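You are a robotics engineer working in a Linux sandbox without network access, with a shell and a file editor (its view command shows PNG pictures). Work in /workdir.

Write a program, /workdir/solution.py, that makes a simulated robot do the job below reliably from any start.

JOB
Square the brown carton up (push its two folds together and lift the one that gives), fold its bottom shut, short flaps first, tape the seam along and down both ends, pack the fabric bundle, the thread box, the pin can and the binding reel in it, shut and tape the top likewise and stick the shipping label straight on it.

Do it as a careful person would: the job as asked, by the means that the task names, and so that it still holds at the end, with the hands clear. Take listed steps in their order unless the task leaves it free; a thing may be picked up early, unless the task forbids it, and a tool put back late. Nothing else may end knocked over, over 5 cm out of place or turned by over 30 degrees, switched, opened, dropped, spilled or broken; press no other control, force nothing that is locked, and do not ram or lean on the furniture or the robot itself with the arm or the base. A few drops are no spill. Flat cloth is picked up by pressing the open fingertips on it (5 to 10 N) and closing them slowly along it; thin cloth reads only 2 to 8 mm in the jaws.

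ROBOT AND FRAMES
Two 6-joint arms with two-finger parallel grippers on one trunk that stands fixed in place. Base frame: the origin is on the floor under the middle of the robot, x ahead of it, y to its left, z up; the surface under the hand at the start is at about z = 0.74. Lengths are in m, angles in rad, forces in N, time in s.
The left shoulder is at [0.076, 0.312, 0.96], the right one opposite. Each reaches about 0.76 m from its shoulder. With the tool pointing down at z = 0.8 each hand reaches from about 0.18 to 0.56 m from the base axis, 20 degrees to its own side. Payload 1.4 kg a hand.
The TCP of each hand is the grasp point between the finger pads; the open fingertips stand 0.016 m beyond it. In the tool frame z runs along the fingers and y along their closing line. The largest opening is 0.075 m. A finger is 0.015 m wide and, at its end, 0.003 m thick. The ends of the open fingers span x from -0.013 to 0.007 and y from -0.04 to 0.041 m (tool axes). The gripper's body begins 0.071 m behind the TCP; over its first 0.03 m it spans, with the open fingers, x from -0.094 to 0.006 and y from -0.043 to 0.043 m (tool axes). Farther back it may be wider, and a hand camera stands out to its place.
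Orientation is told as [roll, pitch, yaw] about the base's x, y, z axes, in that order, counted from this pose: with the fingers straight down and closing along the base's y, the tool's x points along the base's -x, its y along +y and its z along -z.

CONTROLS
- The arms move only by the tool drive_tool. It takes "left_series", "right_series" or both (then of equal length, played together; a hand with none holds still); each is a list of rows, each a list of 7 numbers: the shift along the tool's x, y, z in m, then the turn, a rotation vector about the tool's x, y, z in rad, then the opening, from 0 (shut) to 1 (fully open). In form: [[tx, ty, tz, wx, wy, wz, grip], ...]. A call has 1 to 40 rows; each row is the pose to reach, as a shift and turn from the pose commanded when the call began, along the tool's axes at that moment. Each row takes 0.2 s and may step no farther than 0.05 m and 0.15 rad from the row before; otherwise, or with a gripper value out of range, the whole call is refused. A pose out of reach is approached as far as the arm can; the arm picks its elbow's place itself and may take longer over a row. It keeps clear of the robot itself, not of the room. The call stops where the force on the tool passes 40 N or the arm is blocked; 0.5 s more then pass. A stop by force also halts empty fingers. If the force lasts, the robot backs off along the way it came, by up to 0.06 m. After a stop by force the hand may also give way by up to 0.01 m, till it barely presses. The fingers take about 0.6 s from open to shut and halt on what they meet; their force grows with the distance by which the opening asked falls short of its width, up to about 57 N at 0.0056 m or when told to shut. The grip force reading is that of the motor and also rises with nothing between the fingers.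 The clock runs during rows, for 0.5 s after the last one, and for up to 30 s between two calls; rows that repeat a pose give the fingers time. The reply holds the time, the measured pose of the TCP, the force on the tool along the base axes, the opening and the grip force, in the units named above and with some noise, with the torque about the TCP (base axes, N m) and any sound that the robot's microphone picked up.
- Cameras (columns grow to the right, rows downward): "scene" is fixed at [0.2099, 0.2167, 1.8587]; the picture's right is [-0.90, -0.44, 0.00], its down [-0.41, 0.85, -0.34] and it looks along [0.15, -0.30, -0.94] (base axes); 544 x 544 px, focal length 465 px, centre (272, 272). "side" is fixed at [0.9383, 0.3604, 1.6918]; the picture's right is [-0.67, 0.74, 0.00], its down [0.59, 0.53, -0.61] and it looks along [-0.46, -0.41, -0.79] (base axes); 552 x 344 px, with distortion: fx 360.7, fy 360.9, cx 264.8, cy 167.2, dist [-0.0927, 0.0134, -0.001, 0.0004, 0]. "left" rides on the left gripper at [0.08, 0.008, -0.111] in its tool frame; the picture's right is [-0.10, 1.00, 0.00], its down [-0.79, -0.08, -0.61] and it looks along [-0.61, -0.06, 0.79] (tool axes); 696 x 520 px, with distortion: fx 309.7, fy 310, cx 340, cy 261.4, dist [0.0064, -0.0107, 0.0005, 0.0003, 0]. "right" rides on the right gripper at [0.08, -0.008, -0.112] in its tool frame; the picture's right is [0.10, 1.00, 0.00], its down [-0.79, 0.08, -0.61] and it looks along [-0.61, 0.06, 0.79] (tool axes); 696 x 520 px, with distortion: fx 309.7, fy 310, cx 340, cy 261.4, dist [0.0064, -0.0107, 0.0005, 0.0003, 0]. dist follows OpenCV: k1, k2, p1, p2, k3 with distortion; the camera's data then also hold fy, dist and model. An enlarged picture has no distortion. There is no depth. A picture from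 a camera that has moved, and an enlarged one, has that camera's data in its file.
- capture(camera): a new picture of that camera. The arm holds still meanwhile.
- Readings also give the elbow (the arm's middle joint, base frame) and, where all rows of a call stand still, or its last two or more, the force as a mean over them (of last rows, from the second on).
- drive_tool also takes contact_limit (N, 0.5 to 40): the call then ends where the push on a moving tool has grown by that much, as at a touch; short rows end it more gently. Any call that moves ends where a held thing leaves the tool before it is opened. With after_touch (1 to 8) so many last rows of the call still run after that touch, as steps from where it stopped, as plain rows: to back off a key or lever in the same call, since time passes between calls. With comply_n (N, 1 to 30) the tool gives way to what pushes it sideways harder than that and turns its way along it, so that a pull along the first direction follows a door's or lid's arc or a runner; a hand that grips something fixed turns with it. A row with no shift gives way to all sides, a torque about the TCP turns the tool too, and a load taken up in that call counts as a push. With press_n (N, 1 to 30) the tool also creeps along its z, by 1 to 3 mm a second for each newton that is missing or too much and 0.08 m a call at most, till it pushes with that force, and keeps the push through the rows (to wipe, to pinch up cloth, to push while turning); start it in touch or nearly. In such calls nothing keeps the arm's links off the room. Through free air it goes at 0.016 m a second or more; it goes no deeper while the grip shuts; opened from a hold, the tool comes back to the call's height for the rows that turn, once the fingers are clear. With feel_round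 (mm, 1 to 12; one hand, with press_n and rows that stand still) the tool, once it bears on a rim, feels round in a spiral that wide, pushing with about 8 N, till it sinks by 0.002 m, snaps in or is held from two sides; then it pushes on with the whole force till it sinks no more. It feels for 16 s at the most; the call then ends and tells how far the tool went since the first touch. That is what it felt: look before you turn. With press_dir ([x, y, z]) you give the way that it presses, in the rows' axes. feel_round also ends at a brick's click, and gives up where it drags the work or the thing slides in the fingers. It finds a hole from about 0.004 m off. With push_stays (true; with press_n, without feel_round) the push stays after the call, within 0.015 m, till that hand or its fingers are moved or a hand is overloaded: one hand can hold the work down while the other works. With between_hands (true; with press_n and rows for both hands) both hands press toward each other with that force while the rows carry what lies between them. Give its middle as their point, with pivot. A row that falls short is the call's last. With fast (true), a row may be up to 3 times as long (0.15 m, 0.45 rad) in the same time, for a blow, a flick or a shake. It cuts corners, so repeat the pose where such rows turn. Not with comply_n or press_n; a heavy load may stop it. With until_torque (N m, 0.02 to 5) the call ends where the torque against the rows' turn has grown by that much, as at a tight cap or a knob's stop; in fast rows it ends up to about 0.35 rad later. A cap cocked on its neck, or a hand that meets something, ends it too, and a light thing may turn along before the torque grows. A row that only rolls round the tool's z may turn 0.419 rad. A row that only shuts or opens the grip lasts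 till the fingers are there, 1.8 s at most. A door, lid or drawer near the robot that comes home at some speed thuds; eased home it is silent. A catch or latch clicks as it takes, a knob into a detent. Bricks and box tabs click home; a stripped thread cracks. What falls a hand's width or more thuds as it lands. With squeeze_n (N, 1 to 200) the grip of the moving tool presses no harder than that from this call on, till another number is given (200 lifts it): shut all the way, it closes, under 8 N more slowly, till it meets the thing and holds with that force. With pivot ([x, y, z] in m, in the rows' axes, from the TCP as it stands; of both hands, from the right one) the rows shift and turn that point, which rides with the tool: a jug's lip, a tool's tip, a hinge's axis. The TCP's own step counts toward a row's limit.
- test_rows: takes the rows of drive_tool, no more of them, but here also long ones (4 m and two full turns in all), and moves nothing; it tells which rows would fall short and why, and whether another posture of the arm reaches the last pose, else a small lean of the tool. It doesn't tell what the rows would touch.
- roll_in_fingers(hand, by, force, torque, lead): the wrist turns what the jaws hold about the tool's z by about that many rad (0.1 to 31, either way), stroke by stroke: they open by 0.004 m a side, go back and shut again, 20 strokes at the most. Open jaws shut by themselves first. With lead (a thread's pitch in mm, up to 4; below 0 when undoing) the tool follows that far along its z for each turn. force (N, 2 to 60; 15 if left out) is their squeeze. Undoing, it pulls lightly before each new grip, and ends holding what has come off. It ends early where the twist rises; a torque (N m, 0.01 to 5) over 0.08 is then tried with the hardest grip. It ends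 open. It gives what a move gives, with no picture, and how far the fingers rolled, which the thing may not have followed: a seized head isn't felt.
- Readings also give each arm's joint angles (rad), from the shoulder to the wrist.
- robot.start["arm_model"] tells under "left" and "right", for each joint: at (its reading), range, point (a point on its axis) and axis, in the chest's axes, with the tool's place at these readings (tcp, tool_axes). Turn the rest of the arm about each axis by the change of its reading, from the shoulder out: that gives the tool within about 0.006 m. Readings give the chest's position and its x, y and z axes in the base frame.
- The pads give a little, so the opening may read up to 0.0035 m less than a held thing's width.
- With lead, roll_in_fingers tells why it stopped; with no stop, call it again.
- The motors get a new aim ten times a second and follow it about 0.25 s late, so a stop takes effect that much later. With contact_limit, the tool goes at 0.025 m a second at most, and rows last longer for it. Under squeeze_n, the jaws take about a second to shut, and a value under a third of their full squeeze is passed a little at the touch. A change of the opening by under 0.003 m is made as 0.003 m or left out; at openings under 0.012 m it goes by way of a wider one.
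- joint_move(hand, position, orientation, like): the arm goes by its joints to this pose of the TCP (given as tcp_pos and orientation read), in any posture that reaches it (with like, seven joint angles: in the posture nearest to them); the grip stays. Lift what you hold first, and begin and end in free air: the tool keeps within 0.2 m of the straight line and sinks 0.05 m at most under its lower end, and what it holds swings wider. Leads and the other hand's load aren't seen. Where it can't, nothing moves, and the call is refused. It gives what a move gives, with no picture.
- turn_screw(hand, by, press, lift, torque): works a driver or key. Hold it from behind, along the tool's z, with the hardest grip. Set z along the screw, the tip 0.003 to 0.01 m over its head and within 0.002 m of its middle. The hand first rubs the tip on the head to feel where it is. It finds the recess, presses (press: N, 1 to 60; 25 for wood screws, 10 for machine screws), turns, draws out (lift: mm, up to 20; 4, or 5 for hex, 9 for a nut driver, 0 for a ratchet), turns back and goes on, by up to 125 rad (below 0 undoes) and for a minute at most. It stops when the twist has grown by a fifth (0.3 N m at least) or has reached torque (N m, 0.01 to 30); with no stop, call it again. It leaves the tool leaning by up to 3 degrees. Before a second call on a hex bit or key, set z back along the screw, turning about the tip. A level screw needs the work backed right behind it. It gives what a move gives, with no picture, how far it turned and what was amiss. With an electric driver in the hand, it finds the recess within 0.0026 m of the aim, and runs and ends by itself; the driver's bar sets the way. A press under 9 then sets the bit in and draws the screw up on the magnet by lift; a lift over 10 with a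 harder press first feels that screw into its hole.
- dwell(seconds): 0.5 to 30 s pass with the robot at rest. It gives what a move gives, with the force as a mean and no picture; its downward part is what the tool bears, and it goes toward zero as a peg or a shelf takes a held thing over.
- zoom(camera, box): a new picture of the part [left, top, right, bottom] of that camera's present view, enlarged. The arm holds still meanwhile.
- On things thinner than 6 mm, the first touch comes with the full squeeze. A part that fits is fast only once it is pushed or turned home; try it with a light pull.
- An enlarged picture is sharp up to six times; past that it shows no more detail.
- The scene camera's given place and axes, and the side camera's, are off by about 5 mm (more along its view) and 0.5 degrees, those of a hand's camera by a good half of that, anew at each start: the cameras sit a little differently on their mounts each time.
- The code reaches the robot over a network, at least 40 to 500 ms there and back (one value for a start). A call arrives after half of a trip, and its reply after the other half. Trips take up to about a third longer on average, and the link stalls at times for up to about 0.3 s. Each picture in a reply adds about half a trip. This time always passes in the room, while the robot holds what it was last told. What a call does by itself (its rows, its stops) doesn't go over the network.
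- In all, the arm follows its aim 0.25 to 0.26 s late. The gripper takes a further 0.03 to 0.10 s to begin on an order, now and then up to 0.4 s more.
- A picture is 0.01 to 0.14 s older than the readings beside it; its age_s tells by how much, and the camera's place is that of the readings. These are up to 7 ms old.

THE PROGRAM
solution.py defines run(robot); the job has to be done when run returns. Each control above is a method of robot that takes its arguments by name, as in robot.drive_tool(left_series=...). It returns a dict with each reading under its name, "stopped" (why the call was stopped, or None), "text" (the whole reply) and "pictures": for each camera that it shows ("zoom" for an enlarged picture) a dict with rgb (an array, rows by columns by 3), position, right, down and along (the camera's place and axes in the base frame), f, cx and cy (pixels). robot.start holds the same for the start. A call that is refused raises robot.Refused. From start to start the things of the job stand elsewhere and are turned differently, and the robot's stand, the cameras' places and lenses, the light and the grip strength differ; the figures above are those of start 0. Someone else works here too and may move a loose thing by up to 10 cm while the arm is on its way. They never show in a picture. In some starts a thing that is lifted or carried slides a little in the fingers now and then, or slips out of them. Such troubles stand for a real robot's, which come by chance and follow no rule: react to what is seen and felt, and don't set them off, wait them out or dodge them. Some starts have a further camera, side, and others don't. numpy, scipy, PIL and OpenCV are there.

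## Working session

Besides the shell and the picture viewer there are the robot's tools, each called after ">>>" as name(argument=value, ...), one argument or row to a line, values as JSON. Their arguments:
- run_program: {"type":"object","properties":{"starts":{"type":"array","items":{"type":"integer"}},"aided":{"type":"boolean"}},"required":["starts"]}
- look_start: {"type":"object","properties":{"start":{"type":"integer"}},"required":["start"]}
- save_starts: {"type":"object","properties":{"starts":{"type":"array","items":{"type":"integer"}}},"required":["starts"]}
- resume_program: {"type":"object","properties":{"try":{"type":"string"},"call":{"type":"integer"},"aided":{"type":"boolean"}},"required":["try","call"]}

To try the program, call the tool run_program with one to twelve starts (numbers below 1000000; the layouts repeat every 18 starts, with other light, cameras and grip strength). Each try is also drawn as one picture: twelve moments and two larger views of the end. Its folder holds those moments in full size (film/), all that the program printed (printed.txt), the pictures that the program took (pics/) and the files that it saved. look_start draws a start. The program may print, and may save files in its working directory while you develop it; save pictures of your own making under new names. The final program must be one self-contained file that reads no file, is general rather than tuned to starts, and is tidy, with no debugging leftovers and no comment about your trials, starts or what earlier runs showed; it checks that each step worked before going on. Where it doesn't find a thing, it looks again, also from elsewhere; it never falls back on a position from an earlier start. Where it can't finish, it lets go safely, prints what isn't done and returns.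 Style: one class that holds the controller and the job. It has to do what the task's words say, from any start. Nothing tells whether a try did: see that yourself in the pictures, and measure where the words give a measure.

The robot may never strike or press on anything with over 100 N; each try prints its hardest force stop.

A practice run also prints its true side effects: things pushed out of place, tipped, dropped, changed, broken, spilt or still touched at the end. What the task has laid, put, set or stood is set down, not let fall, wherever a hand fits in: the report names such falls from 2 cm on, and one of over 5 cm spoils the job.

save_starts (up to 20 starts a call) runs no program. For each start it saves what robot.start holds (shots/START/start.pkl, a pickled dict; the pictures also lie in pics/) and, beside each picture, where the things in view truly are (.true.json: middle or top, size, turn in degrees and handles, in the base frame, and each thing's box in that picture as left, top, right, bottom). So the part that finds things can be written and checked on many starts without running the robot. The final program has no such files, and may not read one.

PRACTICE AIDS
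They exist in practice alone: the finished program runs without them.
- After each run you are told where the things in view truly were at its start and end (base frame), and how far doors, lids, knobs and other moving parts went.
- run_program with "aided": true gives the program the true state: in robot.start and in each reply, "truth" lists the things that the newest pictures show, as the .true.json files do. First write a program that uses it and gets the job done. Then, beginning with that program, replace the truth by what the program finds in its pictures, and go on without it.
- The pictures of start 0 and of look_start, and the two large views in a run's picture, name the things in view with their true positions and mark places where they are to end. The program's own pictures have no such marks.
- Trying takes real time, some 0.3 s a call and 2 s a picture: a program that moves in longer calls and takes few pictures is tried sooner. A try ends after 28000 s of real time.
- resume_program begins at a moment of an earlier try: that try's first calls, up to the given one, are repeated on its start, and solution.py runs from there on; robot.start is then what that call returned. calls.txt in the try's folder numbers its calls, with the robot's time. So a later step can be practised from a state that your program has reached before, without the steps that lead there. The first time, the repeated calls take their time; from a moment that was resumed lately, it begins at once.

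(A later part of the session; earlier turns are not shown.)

View /workdir/v/m.png

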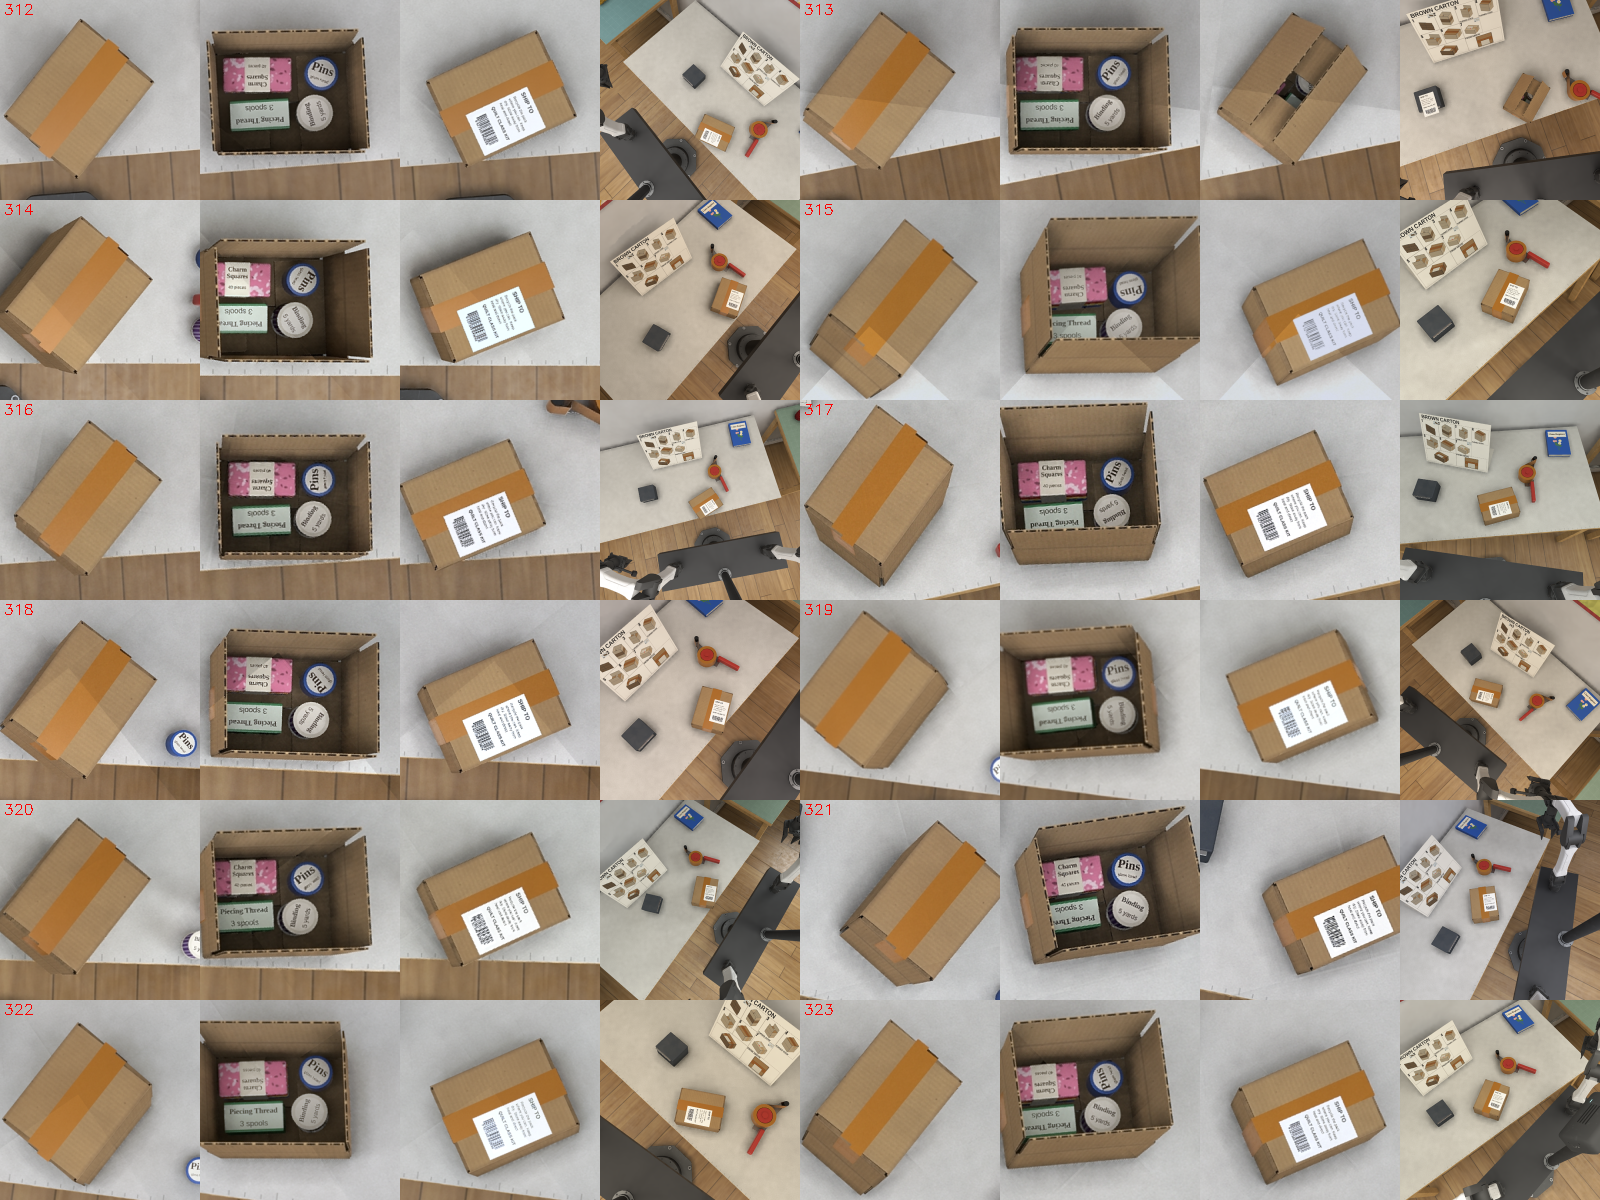

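View /workdir/v/all314.png

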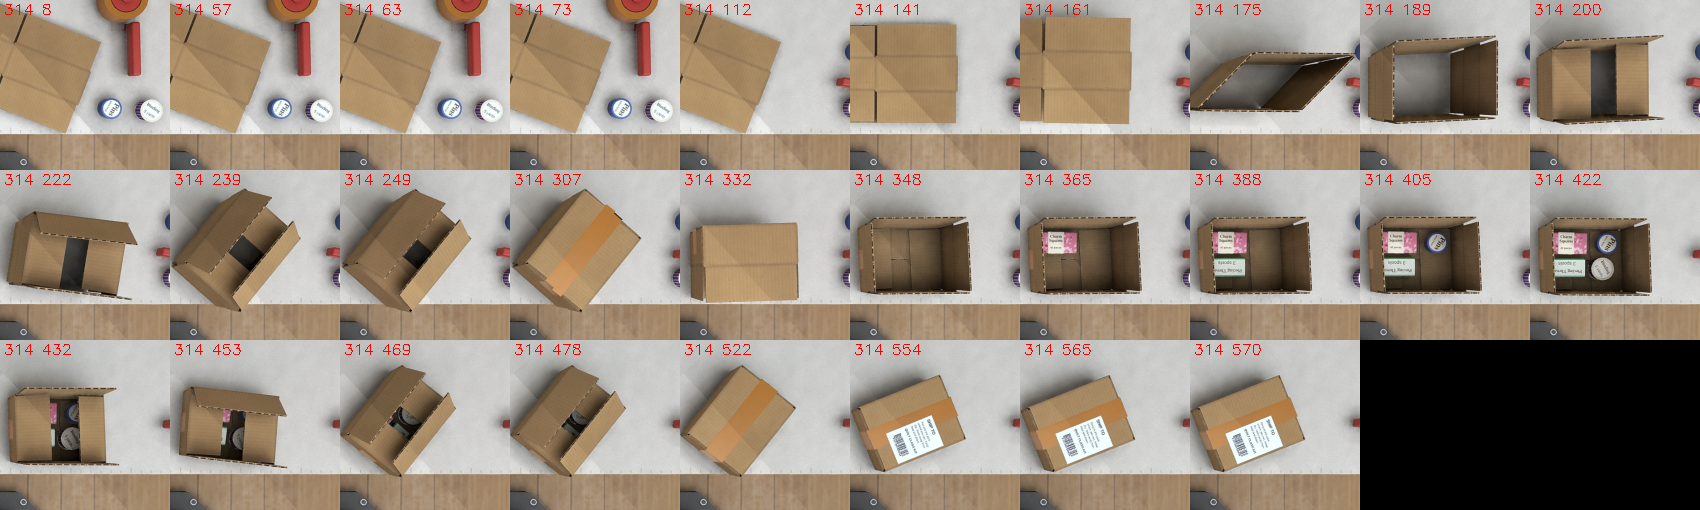

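View /workdir/v/all319.png

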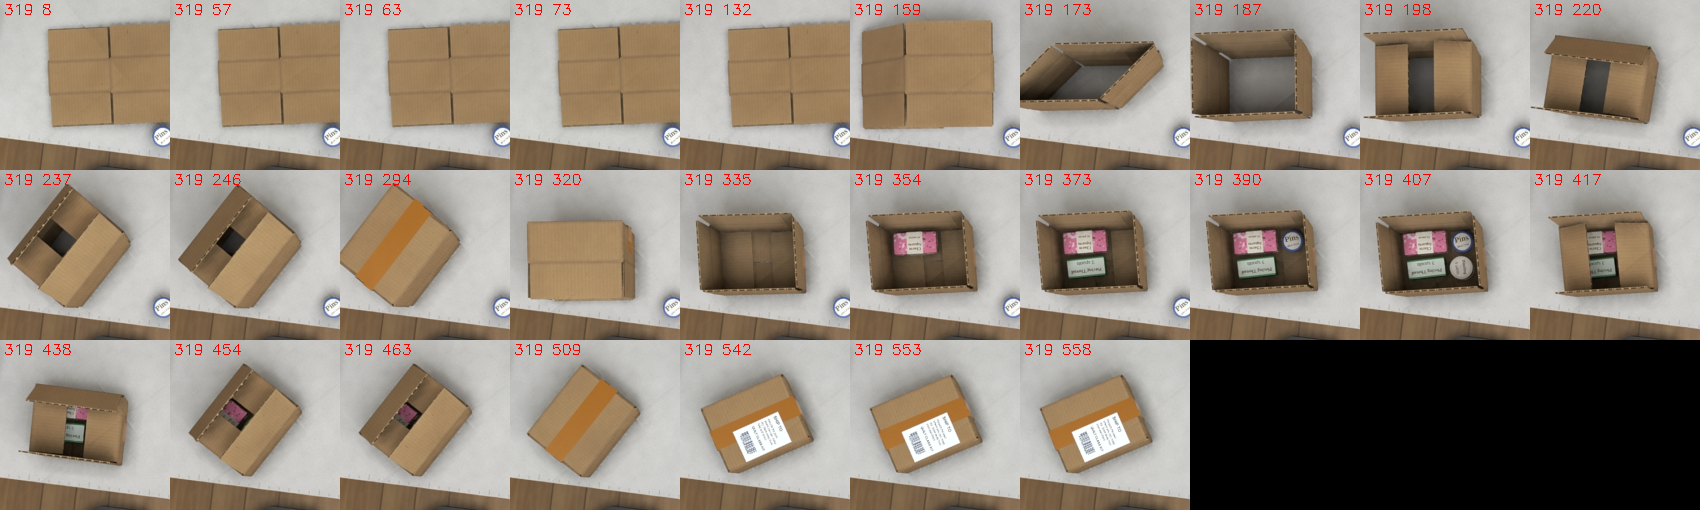

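```bash
cd /workdir && sed -n 1,420p solution.py
```

```text
"""Squares a flat carton, tapes its bottom, packs it, tapes its top and labels it.

Lengths are in m, forces in N, joint angles in rad and all other angles in degrees.
A hand's pose is that of its fingertips. The arms are soft, so a force is exerted by
aiming each joint beyond its place by the torque wanted over its stiffness.
"""
import contextlib
import itertools
from collections import namedtuple

import cv2
import numpy as np
from scipy.ndimage import map_coordinates
from scipy.optimize import least_squares
from scipy.spatial.transform import Rotation

# ---------------------------------------------------------------- geometry

X, Y, Z = np.eye(3)
ZERO = np.zeros(3)
DOWN = np.diag([-1., 1., -1.])
TABLE = 0.74

Pose = namedtuple('Pose', 'p R')
# A waypoint: the grip (None keeps it) and the force exerted at the point `at` of the tool.
Way = namedtuple('Way', 'p R grip force at', defaults=(None, ZERO, ZERO))


def vec(*values):
    return np.array(values, float)


def norm(v):
    return np.linalg.norm(v, axis=-1)


def unit(v):
    return v / norm(v)


def sin(degrees):
    return np.sin(np.radians(degrees))


def cos(degrees):
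    return np.cos(np.radians(degrees))


def bearing(v):
    return np.degrees(np.arctan2(v[1], v[0]))


def rotation(vector):
    return cv2.Rodrigues(np.array(vector, float))[0]


def rotation_vector(R):
    return Rotation.from_matrix(R).as_rotvec()


def turn(axis, degrees):
    return rotation(axis * np.radians(degrees))


def pointing(z, x):
    """Tool axes with z as given and x as near as can be to the one given."""
    z = unit(z)
    x = unit(x - z * (x @ z))
    return np.column_stack([x, np.cross(z, x), z])


def lying(x, y, yaw, z=TABLE):
    """A level frame, on the table unless a height is given."""
    return Pose(vec(x, y, z), turn(Z, yaw))


def on(frame, local):
    """A pose or waypoint given in a frame, told in the frame's parent."""
    placed = local._replace(p=frame.p + frame.R @ local.p, R=frame.R @ local.R)
    return placed._replace(force=frame.R @ local.force) if isinstance(local, Way) else placed


def place(frame, point):
    return frame.p + frame.R @ point


def inverse(pose):
    return Pose(-pose.R.T @ pose.p, pose.R.T)


def shifted(pose, by, **changes):
    return pose._replace(p=pose.p + by, **changes)


def nudged(pose, error):
    """The pose after a shift and a rotation vector, both along its own axes."""
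    return shifted(pose, pose.R @ error[:3], R=pose.R @ rotation(error[3:6]))


def between(a, b, share):
    return Pose(a.p + (b.p - a.p) * share, rotation(rotation_vector(b.R @ a.R.T) * share) @ a.R)


def carried(frame, balls):
    """Rows of x, y, z and radius, given in a frame, told in the frame's parent."""
    return np.column_stack([frame.p + balls[:, :3] @ frame.R.T, balls[:, 3]])


# ---------------------------------------------------------------- the arms

SIDE = {'left': 1., 'right': -1.}
OTHER = {'left': 'right', 'right': 'left'}
UPPER_ARM, FOREARM, FOREARM_BEND = 0.264, np.hypot(.245, .06), np.arctan2(.06, .245)
WRIST_LINK, WRIST_TO_TIP, TIP_TO_TCP = 0.074, vec(.044, 0, .1823), vec(0, 0, -.016)
FLANGE = np.array([[0, 0, 1.], [0, 1, 0], [-1, 0, 0]])
LOWEST = vec(-2.58, -1.535, FOREARM_BEND + .1, -1.535, .035, -2.059)
HIGHEST = vec(3., 2.059, 3.054, 1.535, 3.106, 2.059)
STIFFNESS = vec(80, 80, 80, 10, 10, 10)
FRICTION_LAG = vec(.004, .011, .010, .007, .007, .007)
JAWS = 0.075
# Upright cylinders (x, y, top, radius) that cover the trunk's plate and its mast.
TRUNK = np.array([(.095, y, .855, .07) for y in np.linspace(-.37, .37, 17)] + [(-.04, 0, 2, .06)])


def base(hand):
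    return vec(.06, .3 * SIDE[hand], .96)


def outward(hand, p):
    """The level direction from the arm's base to a point."""
    return unit((p - base(hand)) * vec(1, 1, 0))


def chain(hand, q):
    """The fingertips' pose, a point on each joint's axis, and these axes."""
    side = SIDE[hand]
    swing = rotation(Z * -side * q[0])
    shoulder = base(hand) + swing[:, 0] * .02
    elbow = shoulder + swing @ vec(np.sin(q[1]), 0, np.cos(q[1])) * UPPER_ARM
    forearm = swing @ rotation(Y * (q[1] + q[2] - np.pi / 2))
    knuckle = elbow + forearm @ vec(.245, 0, .06)
    link = forearm @ rotation(Y * q[3])
    wrist = knuckle + link[:, 0] * WRIST_LINK
    R = link @ rotation(Z * side * (q[4] - np.pi / 2)) @ rotation(X * -side * q[5]) @ FLANGE
    points = np.array([base(hand), shoulder, elbow, knuckle, wrist, wrist])
    axes = np.array([-side * Z, *[swing[:, 1]] * 3, side * link[:, 2], -side * R[:, 2]])
    return Pose(wrist + R @ WRIST_TO_TIP, R), points, axes


def forward(hand, q):
    return chain(hand, q)[0]


def truly(hand, q, error):
    """The fingertips' pose at these readings, given the errors of the joints, the base and the tool."""
    pose = forward(hand, q + error[:6])
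    return shifted(pose, error[6:9] + pose.R @ error[9:12])


def solve(hand, pose):
    """Joint angles for a pose; they lie outside their ranges where it is out of reach."""
    side = SIDE[hand]
    wrist = pose.p - pose.R @ WRIST_TO_TIP - base(hand)
    yaw = np.arctan2(wrist[1], wrist[0])
    R = rotation(Z * -yaw) @ pose.R
    swerve, pitch = np.arcsin(np.clip(R[1, 2], -1, 1)), np.arctan2(-R[2, 2], R[0, 2])
    rest = (rotation(Y * pitch) @ rotation(Z * swerve)).T @ R @ FLANGE.T
    out = np.hypot(wrist[0], wrist[1]) - .02 - WRIST_LINK * np.cos(pitch)
    up = wrist[2] + WRIST_LINK * np.sin(pitch)
    bend = np.arccos(np.clip((out ** 2 + up ** 2 - UPPER_ARM ** 2 - FOREARM ** 2)
                             / (2 * UPPER_ARM * FOREARM), -1, np.cos(.09)))
    lift = np.arctan2(out, up) - np.arctan2(FOREARM * np.sin(bend), UPPER_ARM + FOREARM * np.cos(bend))
    elbow = bend + FOREARM_BEND
    return vec(-side * yaw, lift, elbow, pitch - lift - elbow + np.pi / 2,
               side * swerve + np.pi / 2, -side * np.arctan2(rest[2, 1], rest[1, 1]))


def margin(hand, *poses):
    """How far (rad) the joints stay from their limits in these poses; a straight elbow needs more."""
    q = np.array([solve(hand, pose) for pose in poses])
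    bend = (q - LOWEST)[:, 2].min()
    return min((q - LOWEST).min(), (HIGHEST - q).min(), .3 * bend if bend > 0 else -1)


def eased(hand, way):
    """The waypoint with the tool leant outward, and rolled, as far as the arm's reach asks for."""
    for lean in range(0, 60, 2):
        leant = way._replace(R=turn(np.cross(outward(hand, way.p), Z), lean) @ way.R)
        roll = solve(hand, leant)[5]
        leant = leant._replace(R=leant.R @ rotation(Z * SIDE[hand] * (roll - np.clip(roll, -1.95, 1.95))))
        if margin(hand, leant) > .06:
            return leant
    return way


FINGER_BALLS = np.array([(0, -.004, .004), (-.004, -.02, .007), (-.008, -.036, .011), (-.028, -.036, .008),
                         (-.008, -.064, .015), (-.035, -.061, .014), (-.06, -.068, .013), (-.082, -.074, .011)])
PALM_BALLS = np.array([(x, y, -.091, .014) for x in (-.005, -.031, -.057, -.083) for y in (-.032, 0, .032)]
                      + [(-.044, 0, z, .033) for z in (-.121, -.151, -.182, -.216)]
                      + [(x, 0, -.134, .007) for x in (0, .025, .05, .075)] + [(.092, 0, -.136, .016)])


def hand_balls(pose, grip):
    """Balls that cover the gripper and its camera."""
    x, z, r = FINGER_BALLS.T
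    fingers = [np.column_stack([x, side * (grip * JAWS / 2 + r * .8), z, r]) for side in (1, -1)]
    return carried(pose, np.vstack([*fingers, PALM_BALLS]))


def arm_balls(hand, q, grip):
    """Balls that cover the whole arm."""
    pose, (_, shoulder, elbow, knuckle, wrist, _), axes = chain(hand, q)
    links = [(*(shoulder + (elbow - shoulder) * t), .04) for t in (.5, .75, 1)]
    links += [(*(elbow + (knuckle - elbow) * t), .033) for t in np.arange(1, 6) / 6]
    links += [(*knuckle, .045), (*(knuckle + wrist) / 2, .035)]
    links += [(*(wrist + axes[4] * SIDE[hand] * d), .032) for d in (.035, .068)]
    return np.vstack([hand_balls(pose, grip), links])


def ball_gap(a, b):
    return (norm(a[:, None, :3] - b[None, :, :3]) - a[:, None, 3] - b[None, :, 3]).min()


def level_gap(a, b):
    return ball_gap(a * vec(1, 1, 0, 1), b * vec(1, 1, 0, 1))


def post_gap(balls, posts):
    """The least distance between balls and upright cylinders (x, y, top, radius)."""
    aside = norm(balls[:, None, :2] - posts[None, :, :2]) - posts[None, :, 3]
    over = balls[:, None, 2] - posts[None, :, 2]
    outside = np.hypot(np.maximum(aside, 0), np.maximum(over, 0))
    return (outside + np.minimum(np.maximum(aside, over), 0) - balls[:, None, 3]).min()


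# ---------------------------------------------------------------- the things

# The carton's frame lies in the middle of its walls, with y along its length and z toward
# the flaps that are up. Its walls, and their flaps, go round as near, left, far, right.
# The skew is the angle between the walls; up and down tell how far each flap is folded in.
Carton = namedtuple('Carton', 'p R skew up down')
HALF_LENGTH, HALF_WIDTH, HALF_HEIGHT, FLAP, CARD = .1015, .078, .0435, .0784, .0035
NEAR, LEFT, FAR, RIGHT = range(4)
END = {'left': LEFT, 'right': RIGHT}
OPEN, SHUT = (0, 0, 0, 0), (90, 90, 90, 90)
ON_ITS_SIDE = np.column_stack([Z, Y, -X])

GUN, LABEL = 'tape gun', 'shipping label'
ITEMS = {'fabric bundle': vec(.104, .053, .033), 'thread box': vec(.09, .046, .03),
         'pin can': vec(.052, .052, .026), 'binding reel': vec(.055, .055, .034)}
DRUMS = ('pin can', 'binding reel')
LABEL_THIRD, LABEL_WIDTH, LABEL_HEIGHT, LABEL_DROOP = .038, .076, .075, (0, 20, 25)
# The gun's frame lies on the table under the handle's front end, with x toward the roller.
GUN_MIDDLE, GUN_WEIGHT, HANDLE_WIDTH = .029, 3.9, .022
GUN_ROLL, GUN_ROLLER, ROLLER_RADIUS = vec(.06, .029, GUN_MIDDLE), vec(.167, -.03, GUN_MIDDLE), .012
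GUN_HUB, HUB_RADIUS, ROLL_RADIUS = vec(.06, .0267, .051), .036, .054
GUN_NOSE, HANDLE_END = vec(.179, 0, 0), vec(-.09, 0, GUN_MIDDLE)
# How the gun can come to rest: on its plate, on its hub, or on either edge, free or leaning on something.
GUN_RESTS = [Pose(Z * height, turn(Y, -slope) @ turn(X, roll)) for roll, slope, height in (
    (0, 0, 0), (180, 0, .058), (90, 6, .024), (60, 6, .015), (120, 6, .04), (-90, 22, .057), (-60, 22, .045),
    (-120, 22, .07))]

# Upright cylinders that cover each thing; the label's cover its feeder.
POSTS = {name: np.array([(x * (length - width) * .55, 0, height, width * (.5 if length == width else .58))
                         for x in (-1, 0, 1)]) for name, (length, width, height) in ITEMS.items()}
POSTS[GUN] = np.array([(x, 0, .045, .014) for x in np.linspace(-.117, 0, 7)]
                      + [(.06, .029, .058, .054), (.125, -.005, .055, .022), (.16, -.022, .058, .02)])
POSTS[LABEL] = np.array([(x, y, LABEL_HEIGHT, .02) for x in np.linspace(-.04, .07, 5)
                         for y in np.linspace(-.044, .044, 4)])
# Balls that cover each thing while it is carried.
BALLS = {name: POSTS[name] * vec(1, 1, .5, 1) for name in ITEMS}
BALLS[GUN] = np.array([(x, 0, GUN_MIDDLE, .018) for x in np.linspace(-.113, 0, 6)]
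                      + [(*(GUN_ROLL + turn(Z, angle) @ X * .028), .033) for angle in range(0, 360, 60)]
                      + [(.13, -.005, GUN_MIDDLE, .027), (.16, -.022, GUN_MIDDLE, .028)])
BALLS[LABEL] = np.array([(x, y, z, .01) for x, z in ((-.04, 0), (0, -.005), (.05, -.02)) for y in (-.03, .03)])


def standing(x, y, yaw, skew=90, up=OPEN, down=OPEN):
    """The upright carton, on its open flaps or on a shut face."""
    height = HALF_HEIGHT + (FLAP if down == OPEN else CARD / 2)
    return Carton(*lying(x, y, yaw, TABLE + height), skew, up, down)


def on_its_side(x, y, yaw, skew, down=OPEN):
    """The carton on a long wall with open flaps toward the robot; at a skew of 2 it is flat."""
    height = HALF_WIDTH * sin(skew) + CARD
    return Carton(vec(x, y, TABLE + height), turn(Z, yaw) @ ON_ITS_SIDE, skew, OPEN, down)


def heading(carton):
    """The carton's yaw; at 0 its length runs across in front of the robot."""
    return bearing(np.cross(carton.R[:, 1], Z))


def changed(carton, dx, dy, yaw, skew=0):
    """The carton slid, turned and sheared by so much, still resting on the table."""
    rise = HALF_WIDTH * (sin(carton.skew + skew) - sin(carton.skew)) * carton.R[2, 0]
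    return shifted(carton, vec(dx, dy, rise), R=turn(Z, yaw) @ carton.R, skew=carton.skew + skew)


def upright(pose):
    return pose.R[2, 2] > .6


def shears(carton):
    """Whether the carton is opened, with no folded flap to keep it square."""
    return carton.skew > 3 and carton.up == carton.down == OPEN


def sheared(carton, *changes):
    return [changed(carton, 0, 0, 0, change) for change in changes]


def rim(carton):
    """The frame in the middle between the hinges of the upper long flaps."""
    return on(carton, Pose(Z * HALF_HEIGHT, np.eye(3)))


def blocks_on(frame, blocks):
    """Blocks, each a middle and three half edges, given in a frame, told in its parent."""
    placed = np.array(blocks) @ frame.R.T
    placed[:, 0] += frame.p
    return placed


def hinge(carton, wall):
    """The frame in the middle of a wall's upper crease, with x inward and z up."""
    if wall in (NEAR, FAR):
        middle = vec(sin(carton.skew), -cos(carton.skew), 0) * HALF_WIDTH * (wall - 1)
        return on(carton, lying(*middle[:2], 90 * wall, HALF_HEIGHT))
    return on(carton, lying(0, HALF_LENGTH * (2 - wall), carton.skew + 90 * (wall + 1), HALF_HEIGHT - CARD))


def panels(carton):
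    """The carton's walls and flaps as blocks."""
    blocks = []
    for wall in (NEAR, LEFT, FAR, RIGHT):
        half, height = (HALF_WIDTH, HALF_HEIGHT - CARD) if wall % 2 else (HALF_LENGTH, HALF_HEIGHT)
        middle = vec(-CARD / 2, 0, -height)
        local = [(middle, Y * half, Z * height, X * CARD / 2)]
        for end, angle in ((Z, carton.up[wall]), (-Z, carton.down[wall])):
            flap, face = end * cos(angle) + X * sin(angle), end * sin(angle) - X * cos(angle)
            local.append((middle + end * height + flap * FLAP / 2, Y * (half - .003),
                          flap * FLAP / 2, face * CARD / 2))
        blocks.append(blocks_on(hinge(carton, wall), local))
    return np.vstack(blocks)


def label_blocks(droop):
    """The label's thirds as blocks, each sloping down by its angle."""
    halves = np.array([turn(Y, angle) @ X * LABEL_THIRD / 2 for angle in droop])
    middles = 2 * halves.cumsum(0) - halves - X * 1.5 * LABEL_THIRD
    return [(middle, half, Y * LABEL_WIDTH / 2, ZERO) for middle, half in zip(middles, halves)]


def posts_of(name, pose):
    """Cylinders that cover a thing, even if it has tumbled."""
    if upright(pose):
        return carried(pose, POSTS[name])
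    balls = carried(pose, BALLS[name])
    return balls + np.outer(balls[:, 3], (0, 0, 1, 0))


def on_edge(gun):
    return abs(gun.R[2, 2]) < .6


def top_of(name, pose):
    """The spot of a thing, in its own frame, on which a fingertip presses to move it."""
    if name == GUN:
        return GUN_ROLL + pose.R[2] * (ROLL_RADIUS if on_edge(pose) else GUN_MIDDLE)
    return Z * ITEMS[name][2]


def carton_posts(carton):
    grid = np.array([(1, a, b, 0) for a in np.linspace(-.9, .9, 7) for b in (-1, 0, 1)])
    points = (grid @ panels(carton)).reshape(-1, 3)
    return np.column_stack([points, np.full(len(points), .01)])


# ---------------------------------------------------------------- pictures

# A picture, balanced so that the table is white, with its camera's pose (right, down, along) and lens.
View = namedtuple('View', 'p R focal centre bend image')
# A picture redrawn as seen from straight above: rows run along x and columns along y, 1 mm apart.
Plan = namedtuple('Plan', 'corner image')
WORKTOP = vec(.5, 0, 0), vec(.35, .75)  # the middle and the half size of what is looked at
FARTHEST = .72  # how far ahead a fingertip reaches

# A block is a middle and three half edges; these weights give its corners and points along its edges.
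CORNERS = np.array([(1, *signs) for signs in itertools.product((-1, 1), repeat=3)])
EDGE_MARKS = [(np.insert(vec(1, *signs), axis, t), np.eye(4)[axis]) for axis, count in ((1, 18), (2, 8))
              for signs in itertools.product((-1, 1), repeat=2) for t in np.linspace(-.9, .9, count)]
EDGE_POINTS, EDGE_RUNS = np.array(EDGE_MARKS).swapaxes(0, 1)
OPEN_TIPS = np.array([(.007, -.039, .001), (.007, .039, .001)])
FAIR_FIT, GOOD_FIT = .42, .6


def table_colour(rgb):
    pixels = rgb[::4, ::4].reshape(-1, 3).astype(float)
    grey = pixels[np.ptp(pixels, axis=1) < .22 * pixels.max(1)]
    if len(grey) < 50:
        return np.full(3, 180.)
    return np.median(grey[grey.sum(1) >= .7 * np.percentile(grey.sum(1), 90)], axis=0)


def view_of(picture):
    rgb = np.asarray(picture['rgb'])
    axes = Rotation.from_matrix(np.column_stack([picture[k] for k in ('right', 'down', 'along')])).as_matrix()
    return View(vec(*picture['position']), axes, vec(picture['f'], picture.get('fy', picture['f'])),
                vec(picture['cx'], picture['cy']) - .5, tuple(picture.get('dist', (0, 0)))[:2],
                (rgb / table_colour(rgb)).astype(np.float32))


def project(view, points):
    local = (points - view.p) @ view.R
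    flat = np.clip(local[..., :2] / np.maximum(local[..., 2:], 1e-3), -1.5, 1.5)
    square = (flat ** 2).sum(-1, keepdims=True)
    return flat * (1 + view.bend[0] * square + view.bend[1] * square ** 2) * view.focal + view.centre
```

```bash
cd /workdir && sed -n 420,860p solution.py
```

```text
def ground(view, pixels, z):
    """Where the rays through these pixels meet the level z."""
    flat = (pixels - view.centre) / view.focal
    rays = np.concatenate([flat, np.ones_like(flat[..., :1])], -1) @ view.R.T
    return view.p + rays * (z - view.p[2]) / np.minimum(rays[..., 2:], -1e-3)


def sample(image, pixels, order=1, outside=0):
    return map_coordinates(image, [pixels[..., 1], pixels[..., 0]], order=order, cval=outside)


def plan_of(view, middle, half, z):
    corner = middle[:2] - half
    x, y = np.meshgrid(*[c + np.arange(round(h * 2000)) / 1000 for c, h in zip(corner, half)], indexing='ij')
    pixels = project(view, np.stack([x, y, np.full_like(x, z)], -1)).astype(np.float32)
    return Plan(corner, cv2.remap(view.image, pixels, None, cv2.INTER_LINEAR))


def shares(image):
    """The shares of red, green and blue in each pixel, and its brightness."""
    smooth = cv2.GaussianBlur(image, (0, 0), .8)
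    total = smooth.sum(2) + .05
    return (*np.moveaxis(smooth, 2, 0) / total, total / 3)


def brownness(image):
    r, g, b, _ = shares(image)
    return np.clip(np.minimum(r - g, g - b) / .07 - .15, 0, 1)


def bare(image):
    """Where an image has the table's colour."""
    r, g, b, light = shares(image)
    return (np.ptp([r, g, b], axis=0) < .05) & (light > .62)


def disc(diameter):
    return cv2.getStructuringElement(cv2.MORPH_ELLIPSE, (diameter, diameter))


def clear(image):
    """Where a plan's image shows bare table, with no print or edge."""
    light = cv2.GaussianBlur(image.mean(2), (0, 0), 1)
    return bare(image) & (cv2.morphologyEx(light, cv2.MORPH_BLACKHAT, disc(9)) < .1)


def pictured(image):
    """Where a plan's image lies well within the picture that it was drawn from."""
    return cv2.erode(image.any(2).astype(np.uint8), disc(7), borderValue=0) > 0


def patches(plan, mask, bridge=3, farthest=FARTHEST):
    """The pose, with x along the longer side, and the size of the rectangle round each patch in full view."""
    mask = cv2.morphologyEx(mask.astype(np.uint8), cv2.MORPH_OPEN, np.ones((2, 2)))
    count, labels, stats, _ = cv2.connectedComponentsWithStats(cv2.dilate(mask, disc(bridge)))
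    cut_off = set(labels[(mask > 0) & ~pictured(plan.image)])
    for i in range(1, count):
        if stats[i, cv2.CC_STAT_AREA] > 300 and i not in cut_off:
            points = np.argwhere((labels == i) & (mask > 0)).astype(np.float32) - .5
            middle, size, angle = cv2.minAreaRect(points)
            pose = lying(*(plan.corner + vec(*middle) / 1000), angle + 90 * (size[1] > size[0]))
            if pose.p[0] < farthest:
                yield pose, vec(max(size), min(size)) / 1000


def patch_like(plan, mask, size, bridge=3, slack=.022):
    """The pose of the patch that has about this size, or None."""
    misfits = [(abs(found - size[:2] - .003).max(), pose) for pose, found in patches(plan, mask, bridge)]
    misfit, pose = min(misfits, key=lambda pair: pair[0], default=(1, None))
    return pose if misfit < slack else None


def bright_disc(plan, radius):
    """The pose of a printed disc that is brighter than what lies all round it, or None."""
    light = cv2.GaussianBlur(plan.image[..., 1], (0, 0), 1)
    score = np.zeros_like(light)
    for angle in range(0, 360, 10):
        inner, outer = (np.roll(light, (-round(r * cos(angle)), -round(r * sin(angle))), (0, 1))
                        for r in (radius * 1000 - 2.5, radius * 1000 + 2.5))
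        score += np.clip((inner - outer) / .06, -1, 1) / 36
    score *= cv2.blur(cv2.morphologyEx(light, cv2.MORPH_BLACKHAT, disc(9)), (21, 21)) > .02
    score *= cv2.blur(plan.image.min(2), (31, 31)) > .75
    border = round(radius * 1000)
    score = cv2.GaussianBlur(score, (0, 0), 1)[border:-border, border:-border]
    best = np.unravel_index(score.argmax(), score.shape)
    return lying(*(plan.corner + (vec(*best) + border) / 1000), 0) if score[best] > .85 else None


def detect_item(name, view, middle, half):
    size = ITEMS[name]
    if name == 'binding reel':
        return bright_disc(plan_of(view, middle, half, TABLE + size[2]), size[0] / 2)
    plan = plan_of(view, middle, half, TABLE + size[2] * (1 if name == 'fabric bundle' else .55))
    r, g, b, light = shares(plan.image)
    if name == 'fabric bundle':
        return patch_like(plan, (b - g > .025) & (r - g > .08) & (r > b) & (light > .55), size, 51)
    if name == 'thread box':
        return patch_like(plan, g - np.maximum(r, b) > .025, size, 45)
    return patch_like(plan, (b - g > .06) & (g > r), size, 15, .014)


def drum_side(size, R, sight):
    """How the curved side of a drum, with its axis along y of R, shows in a plan from this line of sight."""
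    ring = np.array([R @ vec(cos(angle), 0, sin(angle)) for angle in range(0, 360, 15)]) * size[0] / 2
    near = R[:, 1] * np.copysign(size[2] / 2, -R[:, 1] @ sight)
    image = np.zeros((161, 161), np.float32)
    for points, value in ((np.vstack([ring + near, ring - near]), 1), (ring * .9 + near, 0)):
        cells = (points - sight * points[:, 2:] / sight[2])[:, 1::-1] * 1000 + 80.5
        cv2.fillConvexPoly(image, cv2.convexHull(np.int32(cells)), value)
    return image


def detect_fallen(name, view, middle, half):
    """The blue can or the purple reel where it has rolled on to its rim, with y along its axis, or None."""
    def coloured(middle, half):
        plan = plan_of(view, middle, half, TABLE + ITEMS[name][0] / 2)
        r, g, b, _ = shares(plan.image)
        mask = np.float32((b - g > .06) & (b > r) & ((g > r) == (name == 'pin can')))
        return plan, cv2.morphologyEx(mask, cv2.MORPH_CLOSE, disc(9))

    found = [(.55, None)]
    for patch, (length, _) in patches(*coloured(middle, half)):
        plan, mask = coloured(patch.p, vec(.08, .08))
        in_full_view = plan.image[40:120, 40:120].any(2).mean() > .88
        if not (in_full_view and .04 < length < .15):
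            continue
        for yaw, tilt in [(0, 90)] + [(yaw, 0) for yaw in range(0, 180, 6)]:
            side = drum_side(ITEMS[name], turn(Z, yaw) @ turn(X, tilt), patch.p + Z * ITEMS[name][0] / 2 - view.p)
            _, shared, _, cell = cv2.minMaxLoc(cv2.filter2D(mask, -1, side, borderType=cv2.BORDER_CONSTANT))
            pose = None if tilt else lying(*(plan.corner + vec(*cell[::-1]) / 1000), yaw)
            found.append((shared / (side.sum() + mask.sum() - shared), pose))
    return max(found, key=lambda pair: pair[0])[1]


def gun_colours(image):
    """Two masks: of the gun's red, and of its tape's orange."""
    r, g, b, _ = shares(image)
    return np.dstack([(r - np.maximum(g, b) > .2) & (abs(g - b) < .08), (r - g > .14) & (g - b > .1)])


def gun_pattern(view, gun):
    """A plan round the gun in 2 mm cells: for each colour, 1 where it shows and -1 elsewhere on or by the gun."""
    def ring(radius):
        return [GUN_HUB[:2] + vec(cos(angle), sin(angle)) * radius for angle in range(0, 360, 20)]

    red, orange, grey = (1, -1), (-1, 1), (-1, -1)
    parts = [([(-.012, -.017), (-.012, .038), (.088, .038), (.171, -.035)], [0], grey),
             (ring(HUB_RADIUS), [.003], red), (itertools.product((-.125, 0), (-.011, .011)), [.015, .043], red),
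             (ring(ROLL_RADIUS), [.003, .051], orange), ([(.107, .053), (.156, -.036)], [.003, .051], orange),
             (ring(HUB_RADIUS), [.051], red)]
    pattern = np.zeros((241, 241, 2), np.float32)
    for outline, levels, colour in parts if place(inverse(gun), view.p)[2] > GUN_MIDDLE else parts[::-1]:
        rays = np.array([place(gun, vec(x, y, z)) for x, y in outline for z in levels]) - view.p
        points = view.p + rays * (TABLE + GUN_MIDDLE - view.p[2]) / rays[:, 2:] - gun.p
        cv2.fillConvexPoly(pattern, cv2.convexHull(np.int32(points[:, 1::-1] * 500 + 120.5)), colour)
    return np.where(pattern > 0, pattern, -cv2.dilate(abs(pattern), disc(11)))


def detect_tumbled_gun(view, middle, half):
    """The gun in whichever way it rests, tried along each red patch that may be its handle, or None."""
    whole, found = plan_of(view, middle, half, TABLE + GUN_MIDDLE), [(.5, None)]
    red = np.float32(gun_colours(view.image)[..., 0])
    for handle, (length, _) in patches(whole, gun_colours(whole.image)[..., 0], farthest=FARTHEST + .13):
        if not .06 < length < .24:
            continue
        plan = plan_of(view, handle.p, vec(.36, .36), TABLE + GUN_MIDDLE)
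        colours = np.float32(gun_colours(plan.image))[::2, ::2]
        for rest, end, yaw in itertools.product(GUN_RESTS, (0, 180), range(-24, 25, 3)):
            gun = on(on(handle, lying(0, 0, end + yaw, 0)), shifted(rest, X * .06))
            pattern = gun_pattern(view, gun) * np.float32([3, 1])  # the red handle tells the turn best
            _, score, _, cell = cv2.minMaxLoc(cv2.matchTemplate(colours, pattern, cv2.TM_CCORR))
            origin = vec(*(plan.corner + (vec(*cell[::-1]) + 120) / 500), gun.p[2])
            found.append((score / pattern[pattern > 0].sum(), Pose(origin, gun.R)))
    gun = max(found, key=lambda pair: pair[0])[1]
    handle_shows = gun and all(sample(red, project(view, place(gun, HANDLE_END + X * x))[None]) for x in (-.015, .03))
    return gun if handle_shows else None


def detect_gun(view, middle, half):
    """The gun where it lies on its plate, or None."""
    def red_part(z, size):
        plan = plan_of(view, middle, half, TABLE + z)
        return patch_like(plan, gun_colours(plan.image)[..., 0], size, slack=.018)

    hub, handle = red_part(.055, vec(.073, .073)), red_part(GUN_MIDDLE, vec(.13, .03))
    if hub is None or handle is None:
        return None
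    along = handle.R[:, 0] * np.sign((hub.p - handle.p) @ handle.R[:, 0])
    origin = handle.p + along * ((hub.p - handle.p) @ along - GUN_ROLL[0])
    gun = lying(*origin[:2], bearing(along))
    return gun if norm((on(inverse(gun), hub).p - GUN_ROLL)[:2]) < .012 else None


def detect_label(view, middle, half):
    """The label, bright with the dark feeder on three sides; x points away from its free end."""
    plan = plan_of(view, middle, half, TABLE + LABEL_HEIGHT)
    light = plan.image.mean(2)[::3, ::3]
    dark = ((light < .6) & (light > .02)).astype(np.float32)
    grid = np.dstack([*np.mgrid[-30:31, -30:31] * .003, np.zeros((61, 61))])
    found = []
    for yaw in range(-90, 91, 6):
        x, y, _ = np.moveaxis(grid @ turn(Z, yaw), 2, 0)
        paper = (abs(x) < .057) & (abs(y) < .038)
        feeder = (x > -.025) & (x < .075) & (abs(y) < .056) & ~paper
        score = cv2.filter2D(dark, -1, feeder / feeder.sum() - paper / paper.sum())
        found.append((score.max(), *np.unravel_index(score.argmax(), score.shape), yaw))
    score, *cell, yaw = max(found)
    if score < .55:
        return None
    label = fit_label(view, lying(*(plan.corner + vec(*cell) * .003), yaw, TABLE + LABEL_HEIGHT))
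    return label and shifted(label, -Z * LABEL_HEIGHT)


def detect(name, view, middle, half):
    """A thing's pose within a rectangle of the table, or None."""
    if name == GUN:
        return detect_gun(view, middle, half) or detect_tumbled_gun(view, middle, half + .1)
    return detect_label(view, middle, half) if name == LABEL else detect_item(name, view, middle, half)


def silhouette(view, blocks, shrink=1):
    mask = np.zeros([n // shrink for n in view.image.shape[:2]], np.uint8)
    for corners in (project(view, CORNERS @ blocks) + .5) / shrink - .5:
        cv2.fillConvexPoly(mask, cv2.convexHull(np.int32(corners * 16)), 1, shift=4)
    return mask


def edge_points(blocks):
    return (EDGE_POINTS @ blocks).reshape(-1, 3)


def match_outline(view, blocks, inside, shade, usable, reach):
    """Which edge points lie on the blocks' outline, the edge found beside each, and its normal.

    `inside` is high on the thing; `shade` also falls at its edge and tells where exactly.
    """
    points, mask = edge_points(blocks), silhouette(view, blocks)
    pixels = project(view, points)
    runs = project(view, points + (EDGE_RUNS @ blocks).reshape(-1, 3) * .01) - pixels
    normals = runs[:, ::-1] * vec(1, -1) / (norm(runs)[:, None] + 1e-9)
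    ahead, behind = (sample(mask, pixels + normals * d, 0, 1) for d in (1.5, -1.5))
    which = np.flatnonzero(ahead != behind)
    normals = (normals * np.where(ahead, -1, 1)[:, None])[which, None]
    steps = np.arange(-reach, reach + .1, .25 if reach < 4 else 1)
    line = pixels[which, None] + steps[None, :, None] * normals
    fall = sample(inside, line - normals * 2) - sample(inside, line + normals * 2)
    fall *= sample(usable, line + normals * 4, 0) * (fall > .35)
    if reach < 4:
        fall = (fall > 0) * (sample(shade, line - normals * .7) - sample(shade, line + normals * .7))
    found = fall.max(1, initial=0) > .03
    best = (fall * (1 - .4 * abs(steps) / reach)).argmax(1)
    return which[found], line[np.arange(len(best)), best][found], normals[found, 0]


def misses(view, points, match):
    """By how many pixels the matched points miss their edges."""
    which, edges, normals = match
    return ((project(view, points[which]) - edges) * normals).sum(1)


def fit_outline(view, shape, spread, inside, shade, usable, reaches):
    """The parameters for which the blocks `shape(parameters)` have the outline seen, and their match."""
    x = np.zeros(len(spread))
    for reach in reaches:
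        match = match_outline(view, shape(x), inside, shade, usable, reach)
        x = least_squares(lambda x: np.r_[misses(view, edge_points(shape(x)), match), x / spread * reach / 5],
                          x, loss='soft_l1', f_scale=max(reach / 8, .5), x_scale=spread, max_nfev=12).x
    return x, match


def fit_label(view, guess, droop=ZERO, height_spread=1e-5):
    """The label's pose, parallel to the guess and against a darker ground, or None."""
    def placed(x):
        return on(guess, lying(*x))

    def shape(x):
        return blocks_on(placed(x), label_blocks(droop))

    blue = cv2.GaussianBlur(view.image[..., 2], (0, 0), .7)
    size = round(.007 * view.focal[0] / norm(view.p - guess.p)) | 1
    paper = np.clip(cv2.morphologyEx(blue, cv2.MORPH_CLOSE, disc(size)) * 2.5 - 1.5, 0, 1)
    x, match = fit_outline(view, shape, vec(.02, .02, 15, height_spread), paper, blue, np.ones_like(blue),
                           (size * 2, size * 2, size, 3, 2))
    good = abs(misses(view, edge_points(shape(x)), match)) < max(1.5, size / 4)
    return placed(x) if good.sum() > 45 else None


def best_shift(view, blocks, evidence, far):
    """The level shift, up to `far`, that lays the blocks on the most evidence, and how much that is."""
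    middle = blocks[:, 0].mean(0)
    mask = silhouette(view, blocks, 2)
    left, top, width, height = cv2.boundingRect(mask)
    if width == 0:
        return ZERO, -np.inf
    border = int(far * view.focal[0] / norm(view.p - middle) / 2) + 1
    window = np.pad(evidence, border)[top:top + height + 2 * border, left:left + width + 2 * border]
    scores = cv2.matchTemplate(window, mask[top:top + height, left:left + width].astype(np.float32), cv2.TM_CCORR)
    _, score, _, corner = cv2.minMaxLoc(scores)
    return ground(view, project(view, middle) + (vec(*corner) - border) * 2, middle[2]) - middle, score


def card_edges(view):
    """Two images that fall at the card's edge: its brownness, and its lack of blue."""
    return brownness(view.image), -cv2.GaussianBlur(view.image[..., 2], (0, 0), .7)


def fit_carton(view, guesses, usable, far):
    """The carton that explains the picture best, and how well, from 0 to 1."""
    brown, shade = card_edges(view)
    evidence = cv2.resize(((2 * brown - .8) * usable).astype(np.float32), None, fx=.5, fy=.5,
                          interpolation=cv2.INTER_AREA)
    evidence = cv2.GaussianBlur(evidence, (0, 0), 1)
    tried = [(*best_shift(view, panels(guess), evidence, far), guess) for guess in guesses]
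    fits = []
    for shift, _, guess in sorted(tried, key=lambda t: -t[1])[:3]:
        start = shifted(guess, shift)
        x, _ = fit_outline(view, lambda x: panels(changed(start, *x)), vec(.02, .02, 10, 10)[:3 + shears(guess)],
                           brown, shade, usable, (12, 12, 8, 8, 5, 3))
        carton = changed(start, *x) if abs(x[2:]).max() < 20 else start
        mask = cv2.morphologyEx(silhouette(view, panels(carton)), cv2.MORPH_CLOSE, disc(9))
        near = cv2.morphologyEx(mask, cv2.MORPH_GRADIENT, disc(41)) > 0
        either = np.where(usable, np.maximum(brown, mask), mask / 5)
        fits.append((carton, (brown * mask * usable)[near].sum() / (either[near].sum() + 100)))
    return max(fits, key=lambda fit: fit[1])


def taped_share(view, carton):
    """How much of the upper seam shows tape, which is redder than card, on both of its sides."""
    points = np.array([[place(rim(carton), vec(x, y, CARD)) for x in (-.06, -.005, .005, .06)]
                       for y in np.linspace(-.088, .088, 20)])
    redness = sample(cv2.GaussianBlur(view.image[..., 0] - view.image[..., 1], (0, 0), .8), project(view, points))
    return (redness[:, 1:3].min(1) > 1.3 * np.median(redness[:, ::3])).mean()


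def gapes(view, middle):
    """Whether the carton shows its shaded inside at this place, rather than a wall."""
    return np.median(plan_of(view, middle, vec(.06, .06), TABLE + 2 * HALF_WIDTH).image[..., 0]) < .7


def table_edge(plan):
    """The line x = a + b * y along which the table ends toward the robot, as (a, b)."""
    mask = cv2.morphologyEx(bare(plan.image).astype(np.uint8), cv2.MORPH_OPEN, disc(15))[:, ::10]
    x = plan.corner[0] + mask.argmax(0)[mask.any(0)] / 1000
    y = plan.corner[1] + np.flatnonzero(mask.any(0)) / 100
    lines = itertools.product(np.arange(.2, .45, .003), np.arange(-.4, .4, .01))
    return max(lines, key=lambda line: np.maximum(.006 - abs(line[0] + line[1] * y - x), 0).sum())


def fingertips(views, expected):
    """The pixels of the dark fingers' tips, which stay in place in all of a hand's views."""
    light, tips = np.percentile([view.image[..., 0] for view in views], 85, axis=0), []
    for left, top in expected.round().astype(int) - 45:
        window = light[top:top + 101, left:left + 91]
        mask = np.uint8(window <= (np.percentile(window, 1) + window[0].mean()) / 2)
        _, parts, sizes, _ = cv2.connectedComponentsWithStats(mask)
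        dark = np.argwhere(parts == 1 + sizes[1:, cv2.CC_STAT_AREA].argmax())
        tips.append(dark[dark[:, 0] <= dark[0, 0] + 1].mean(0)[::-1] + (left, top - 1))
    return np.array(tips)


def likeness(known, seen, usable):
    """The best correlation of a plan's image with a larger one, glare aside, and the shift that gives it."""
    def evened(image, mask):
        glow, weight = (cv2.GaussianBlur(np.float32(part * mask), (0, 0), 5) for part in (image.mean(2), 1))
        return cv2.GaussianBlur(image - (glow / (weight + 1e-6))[..., None], (0, 0), 1.5)

    size, spare, valid = len(known), len(seen) - len(known), pictured(known)
    known, seen = evened(known, valid), evened(seen, usable)
    scores = [(0, 0, 0)]
    for i, j in itertools.product(range(0, spare + 1, 2), repeat=2):
        mask = usable[i:i + size, j:j + size] & valid
        if mask.mean() > .2:
            a, b = known[mask], seen[i:i + size, j:j + size][mask]
            a, b = (a - a.mean(0)).ravel(), (b - b.mean(0)).ravel()
            scores.append((a @ b / (norm(a) * max(norm(b), .7 * norm(a)) + 1e-6), i, j))
    score, i, j = max(scores)
    return score * (0 < i < spare and 0 < j < spare), vec(i - spare / 2, j - spare / 2, 0) / 1000


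def hub_offset(view):
    """How far the dark ring round the gun's hub lies off its place, in a view given in the gun's frame."""
    def errors(offset):
        return norm(ground(view, pixels, GUN_HUB[2] + offset[2]) - GUN_HUB - offset) - HUB_RADIUS

    light, offset = cv2.GaussianBlur(view.image[..., 0], (0, 0), 1), ZERO
    dark = cv2.morphologyEx(np.log(light + .02), cv2.MORPH_BLACKHAT, disc(15))
    spokes = np.array([turn(Z, angle) @ X for angle in range(96, 265, 3)])[:, None]
    for reach in (.018, .01, .004):
        radii = HUB_RADIUS + np.linspace(-reach, reach, 150)[:, None]
        lines = project(view, GUN_HUB + offset + spokes * radii)
        depths = sample(dark, lines)
        pixels = lines[np.arange(len(lines)), depths.argmax(1)][depths.max(1) > .25]
        if len(pixels) < 20:
            return None
        offset = least_squares(errors, offset, loss='soft_l1', f_scale=.0002, x_scale=.01).x
    return offset if np.median(abs(errors(offset))) < .0005 else None


# ---------------------------------------------------------------- how the hands meet the things

HANDLER = {'fabric bundle': 'left', 'thread box': 'left', LABEL: 'left',
           'pin can': 'right', 'binding reel': 'right', GUN: 'right'}
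# Where each item goes in the carton, and how far the hand leans away from the far wall.
SLOTS = {'fabric bundle': (.04, .039, 16), 'thread box': (-.024, .041, 0),
         'pin can': (.04, -.06, 16), 'binding reel': (-.023, -.046, 0)}
CREASE_YAW, SEAM_YAW, LABEL_YAW = -7, 51, 20
HOVER = .05
TOP_SPOTS = {hand: vec(.05 * side, .078 * side, HALF_HEIGHT + CARD) for hand, side in SIDE.items()}
ON_END, ON_TOP = HALF_LENGTH + CARD + ROLLER_RADIUS, CARD + ROLLER_RADIUS


def parked(hand):
    return Way(vec(.174, .545 * SIDE[hand], .99), turn(Z, 65 * SIDE[hand]) @ DOWN)


def backed(way, distance, **changes):
    return shifted(way, -way.R[:, 2] * distance, **changes)


def above(hand, way, height):
    return eased(hand, shifted(way, Z * height, force=ZERO))


def pitched(way, axis, degrees):
    """The waypoint turned about its grasp point."""
    R = turn(axis, degrees) @ way.R
    return shifted(way, (way.R - R) @ TIP_TO_TCP, R=R)


def poke(flat, y, z, lean=12, force=ZERO):
    """The left fingers' leading corners at a point over the flat carton's middle line."""
    R = pointing(vec(0, -sin(lean), -cos(lean)), -Y)
    return on(flat, Way(vec(0, y, z) - R[:, 0] * .007, R, .5, force))


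def stop(flat, y, lean=0, force=ZERO):
    """The right fingertips on the table at the flat carton's middle line."""
    return on(flat, Way(Y * y, pointing(vec(.1, sin(lean), -cos(lean)), -X), .02, force))
```

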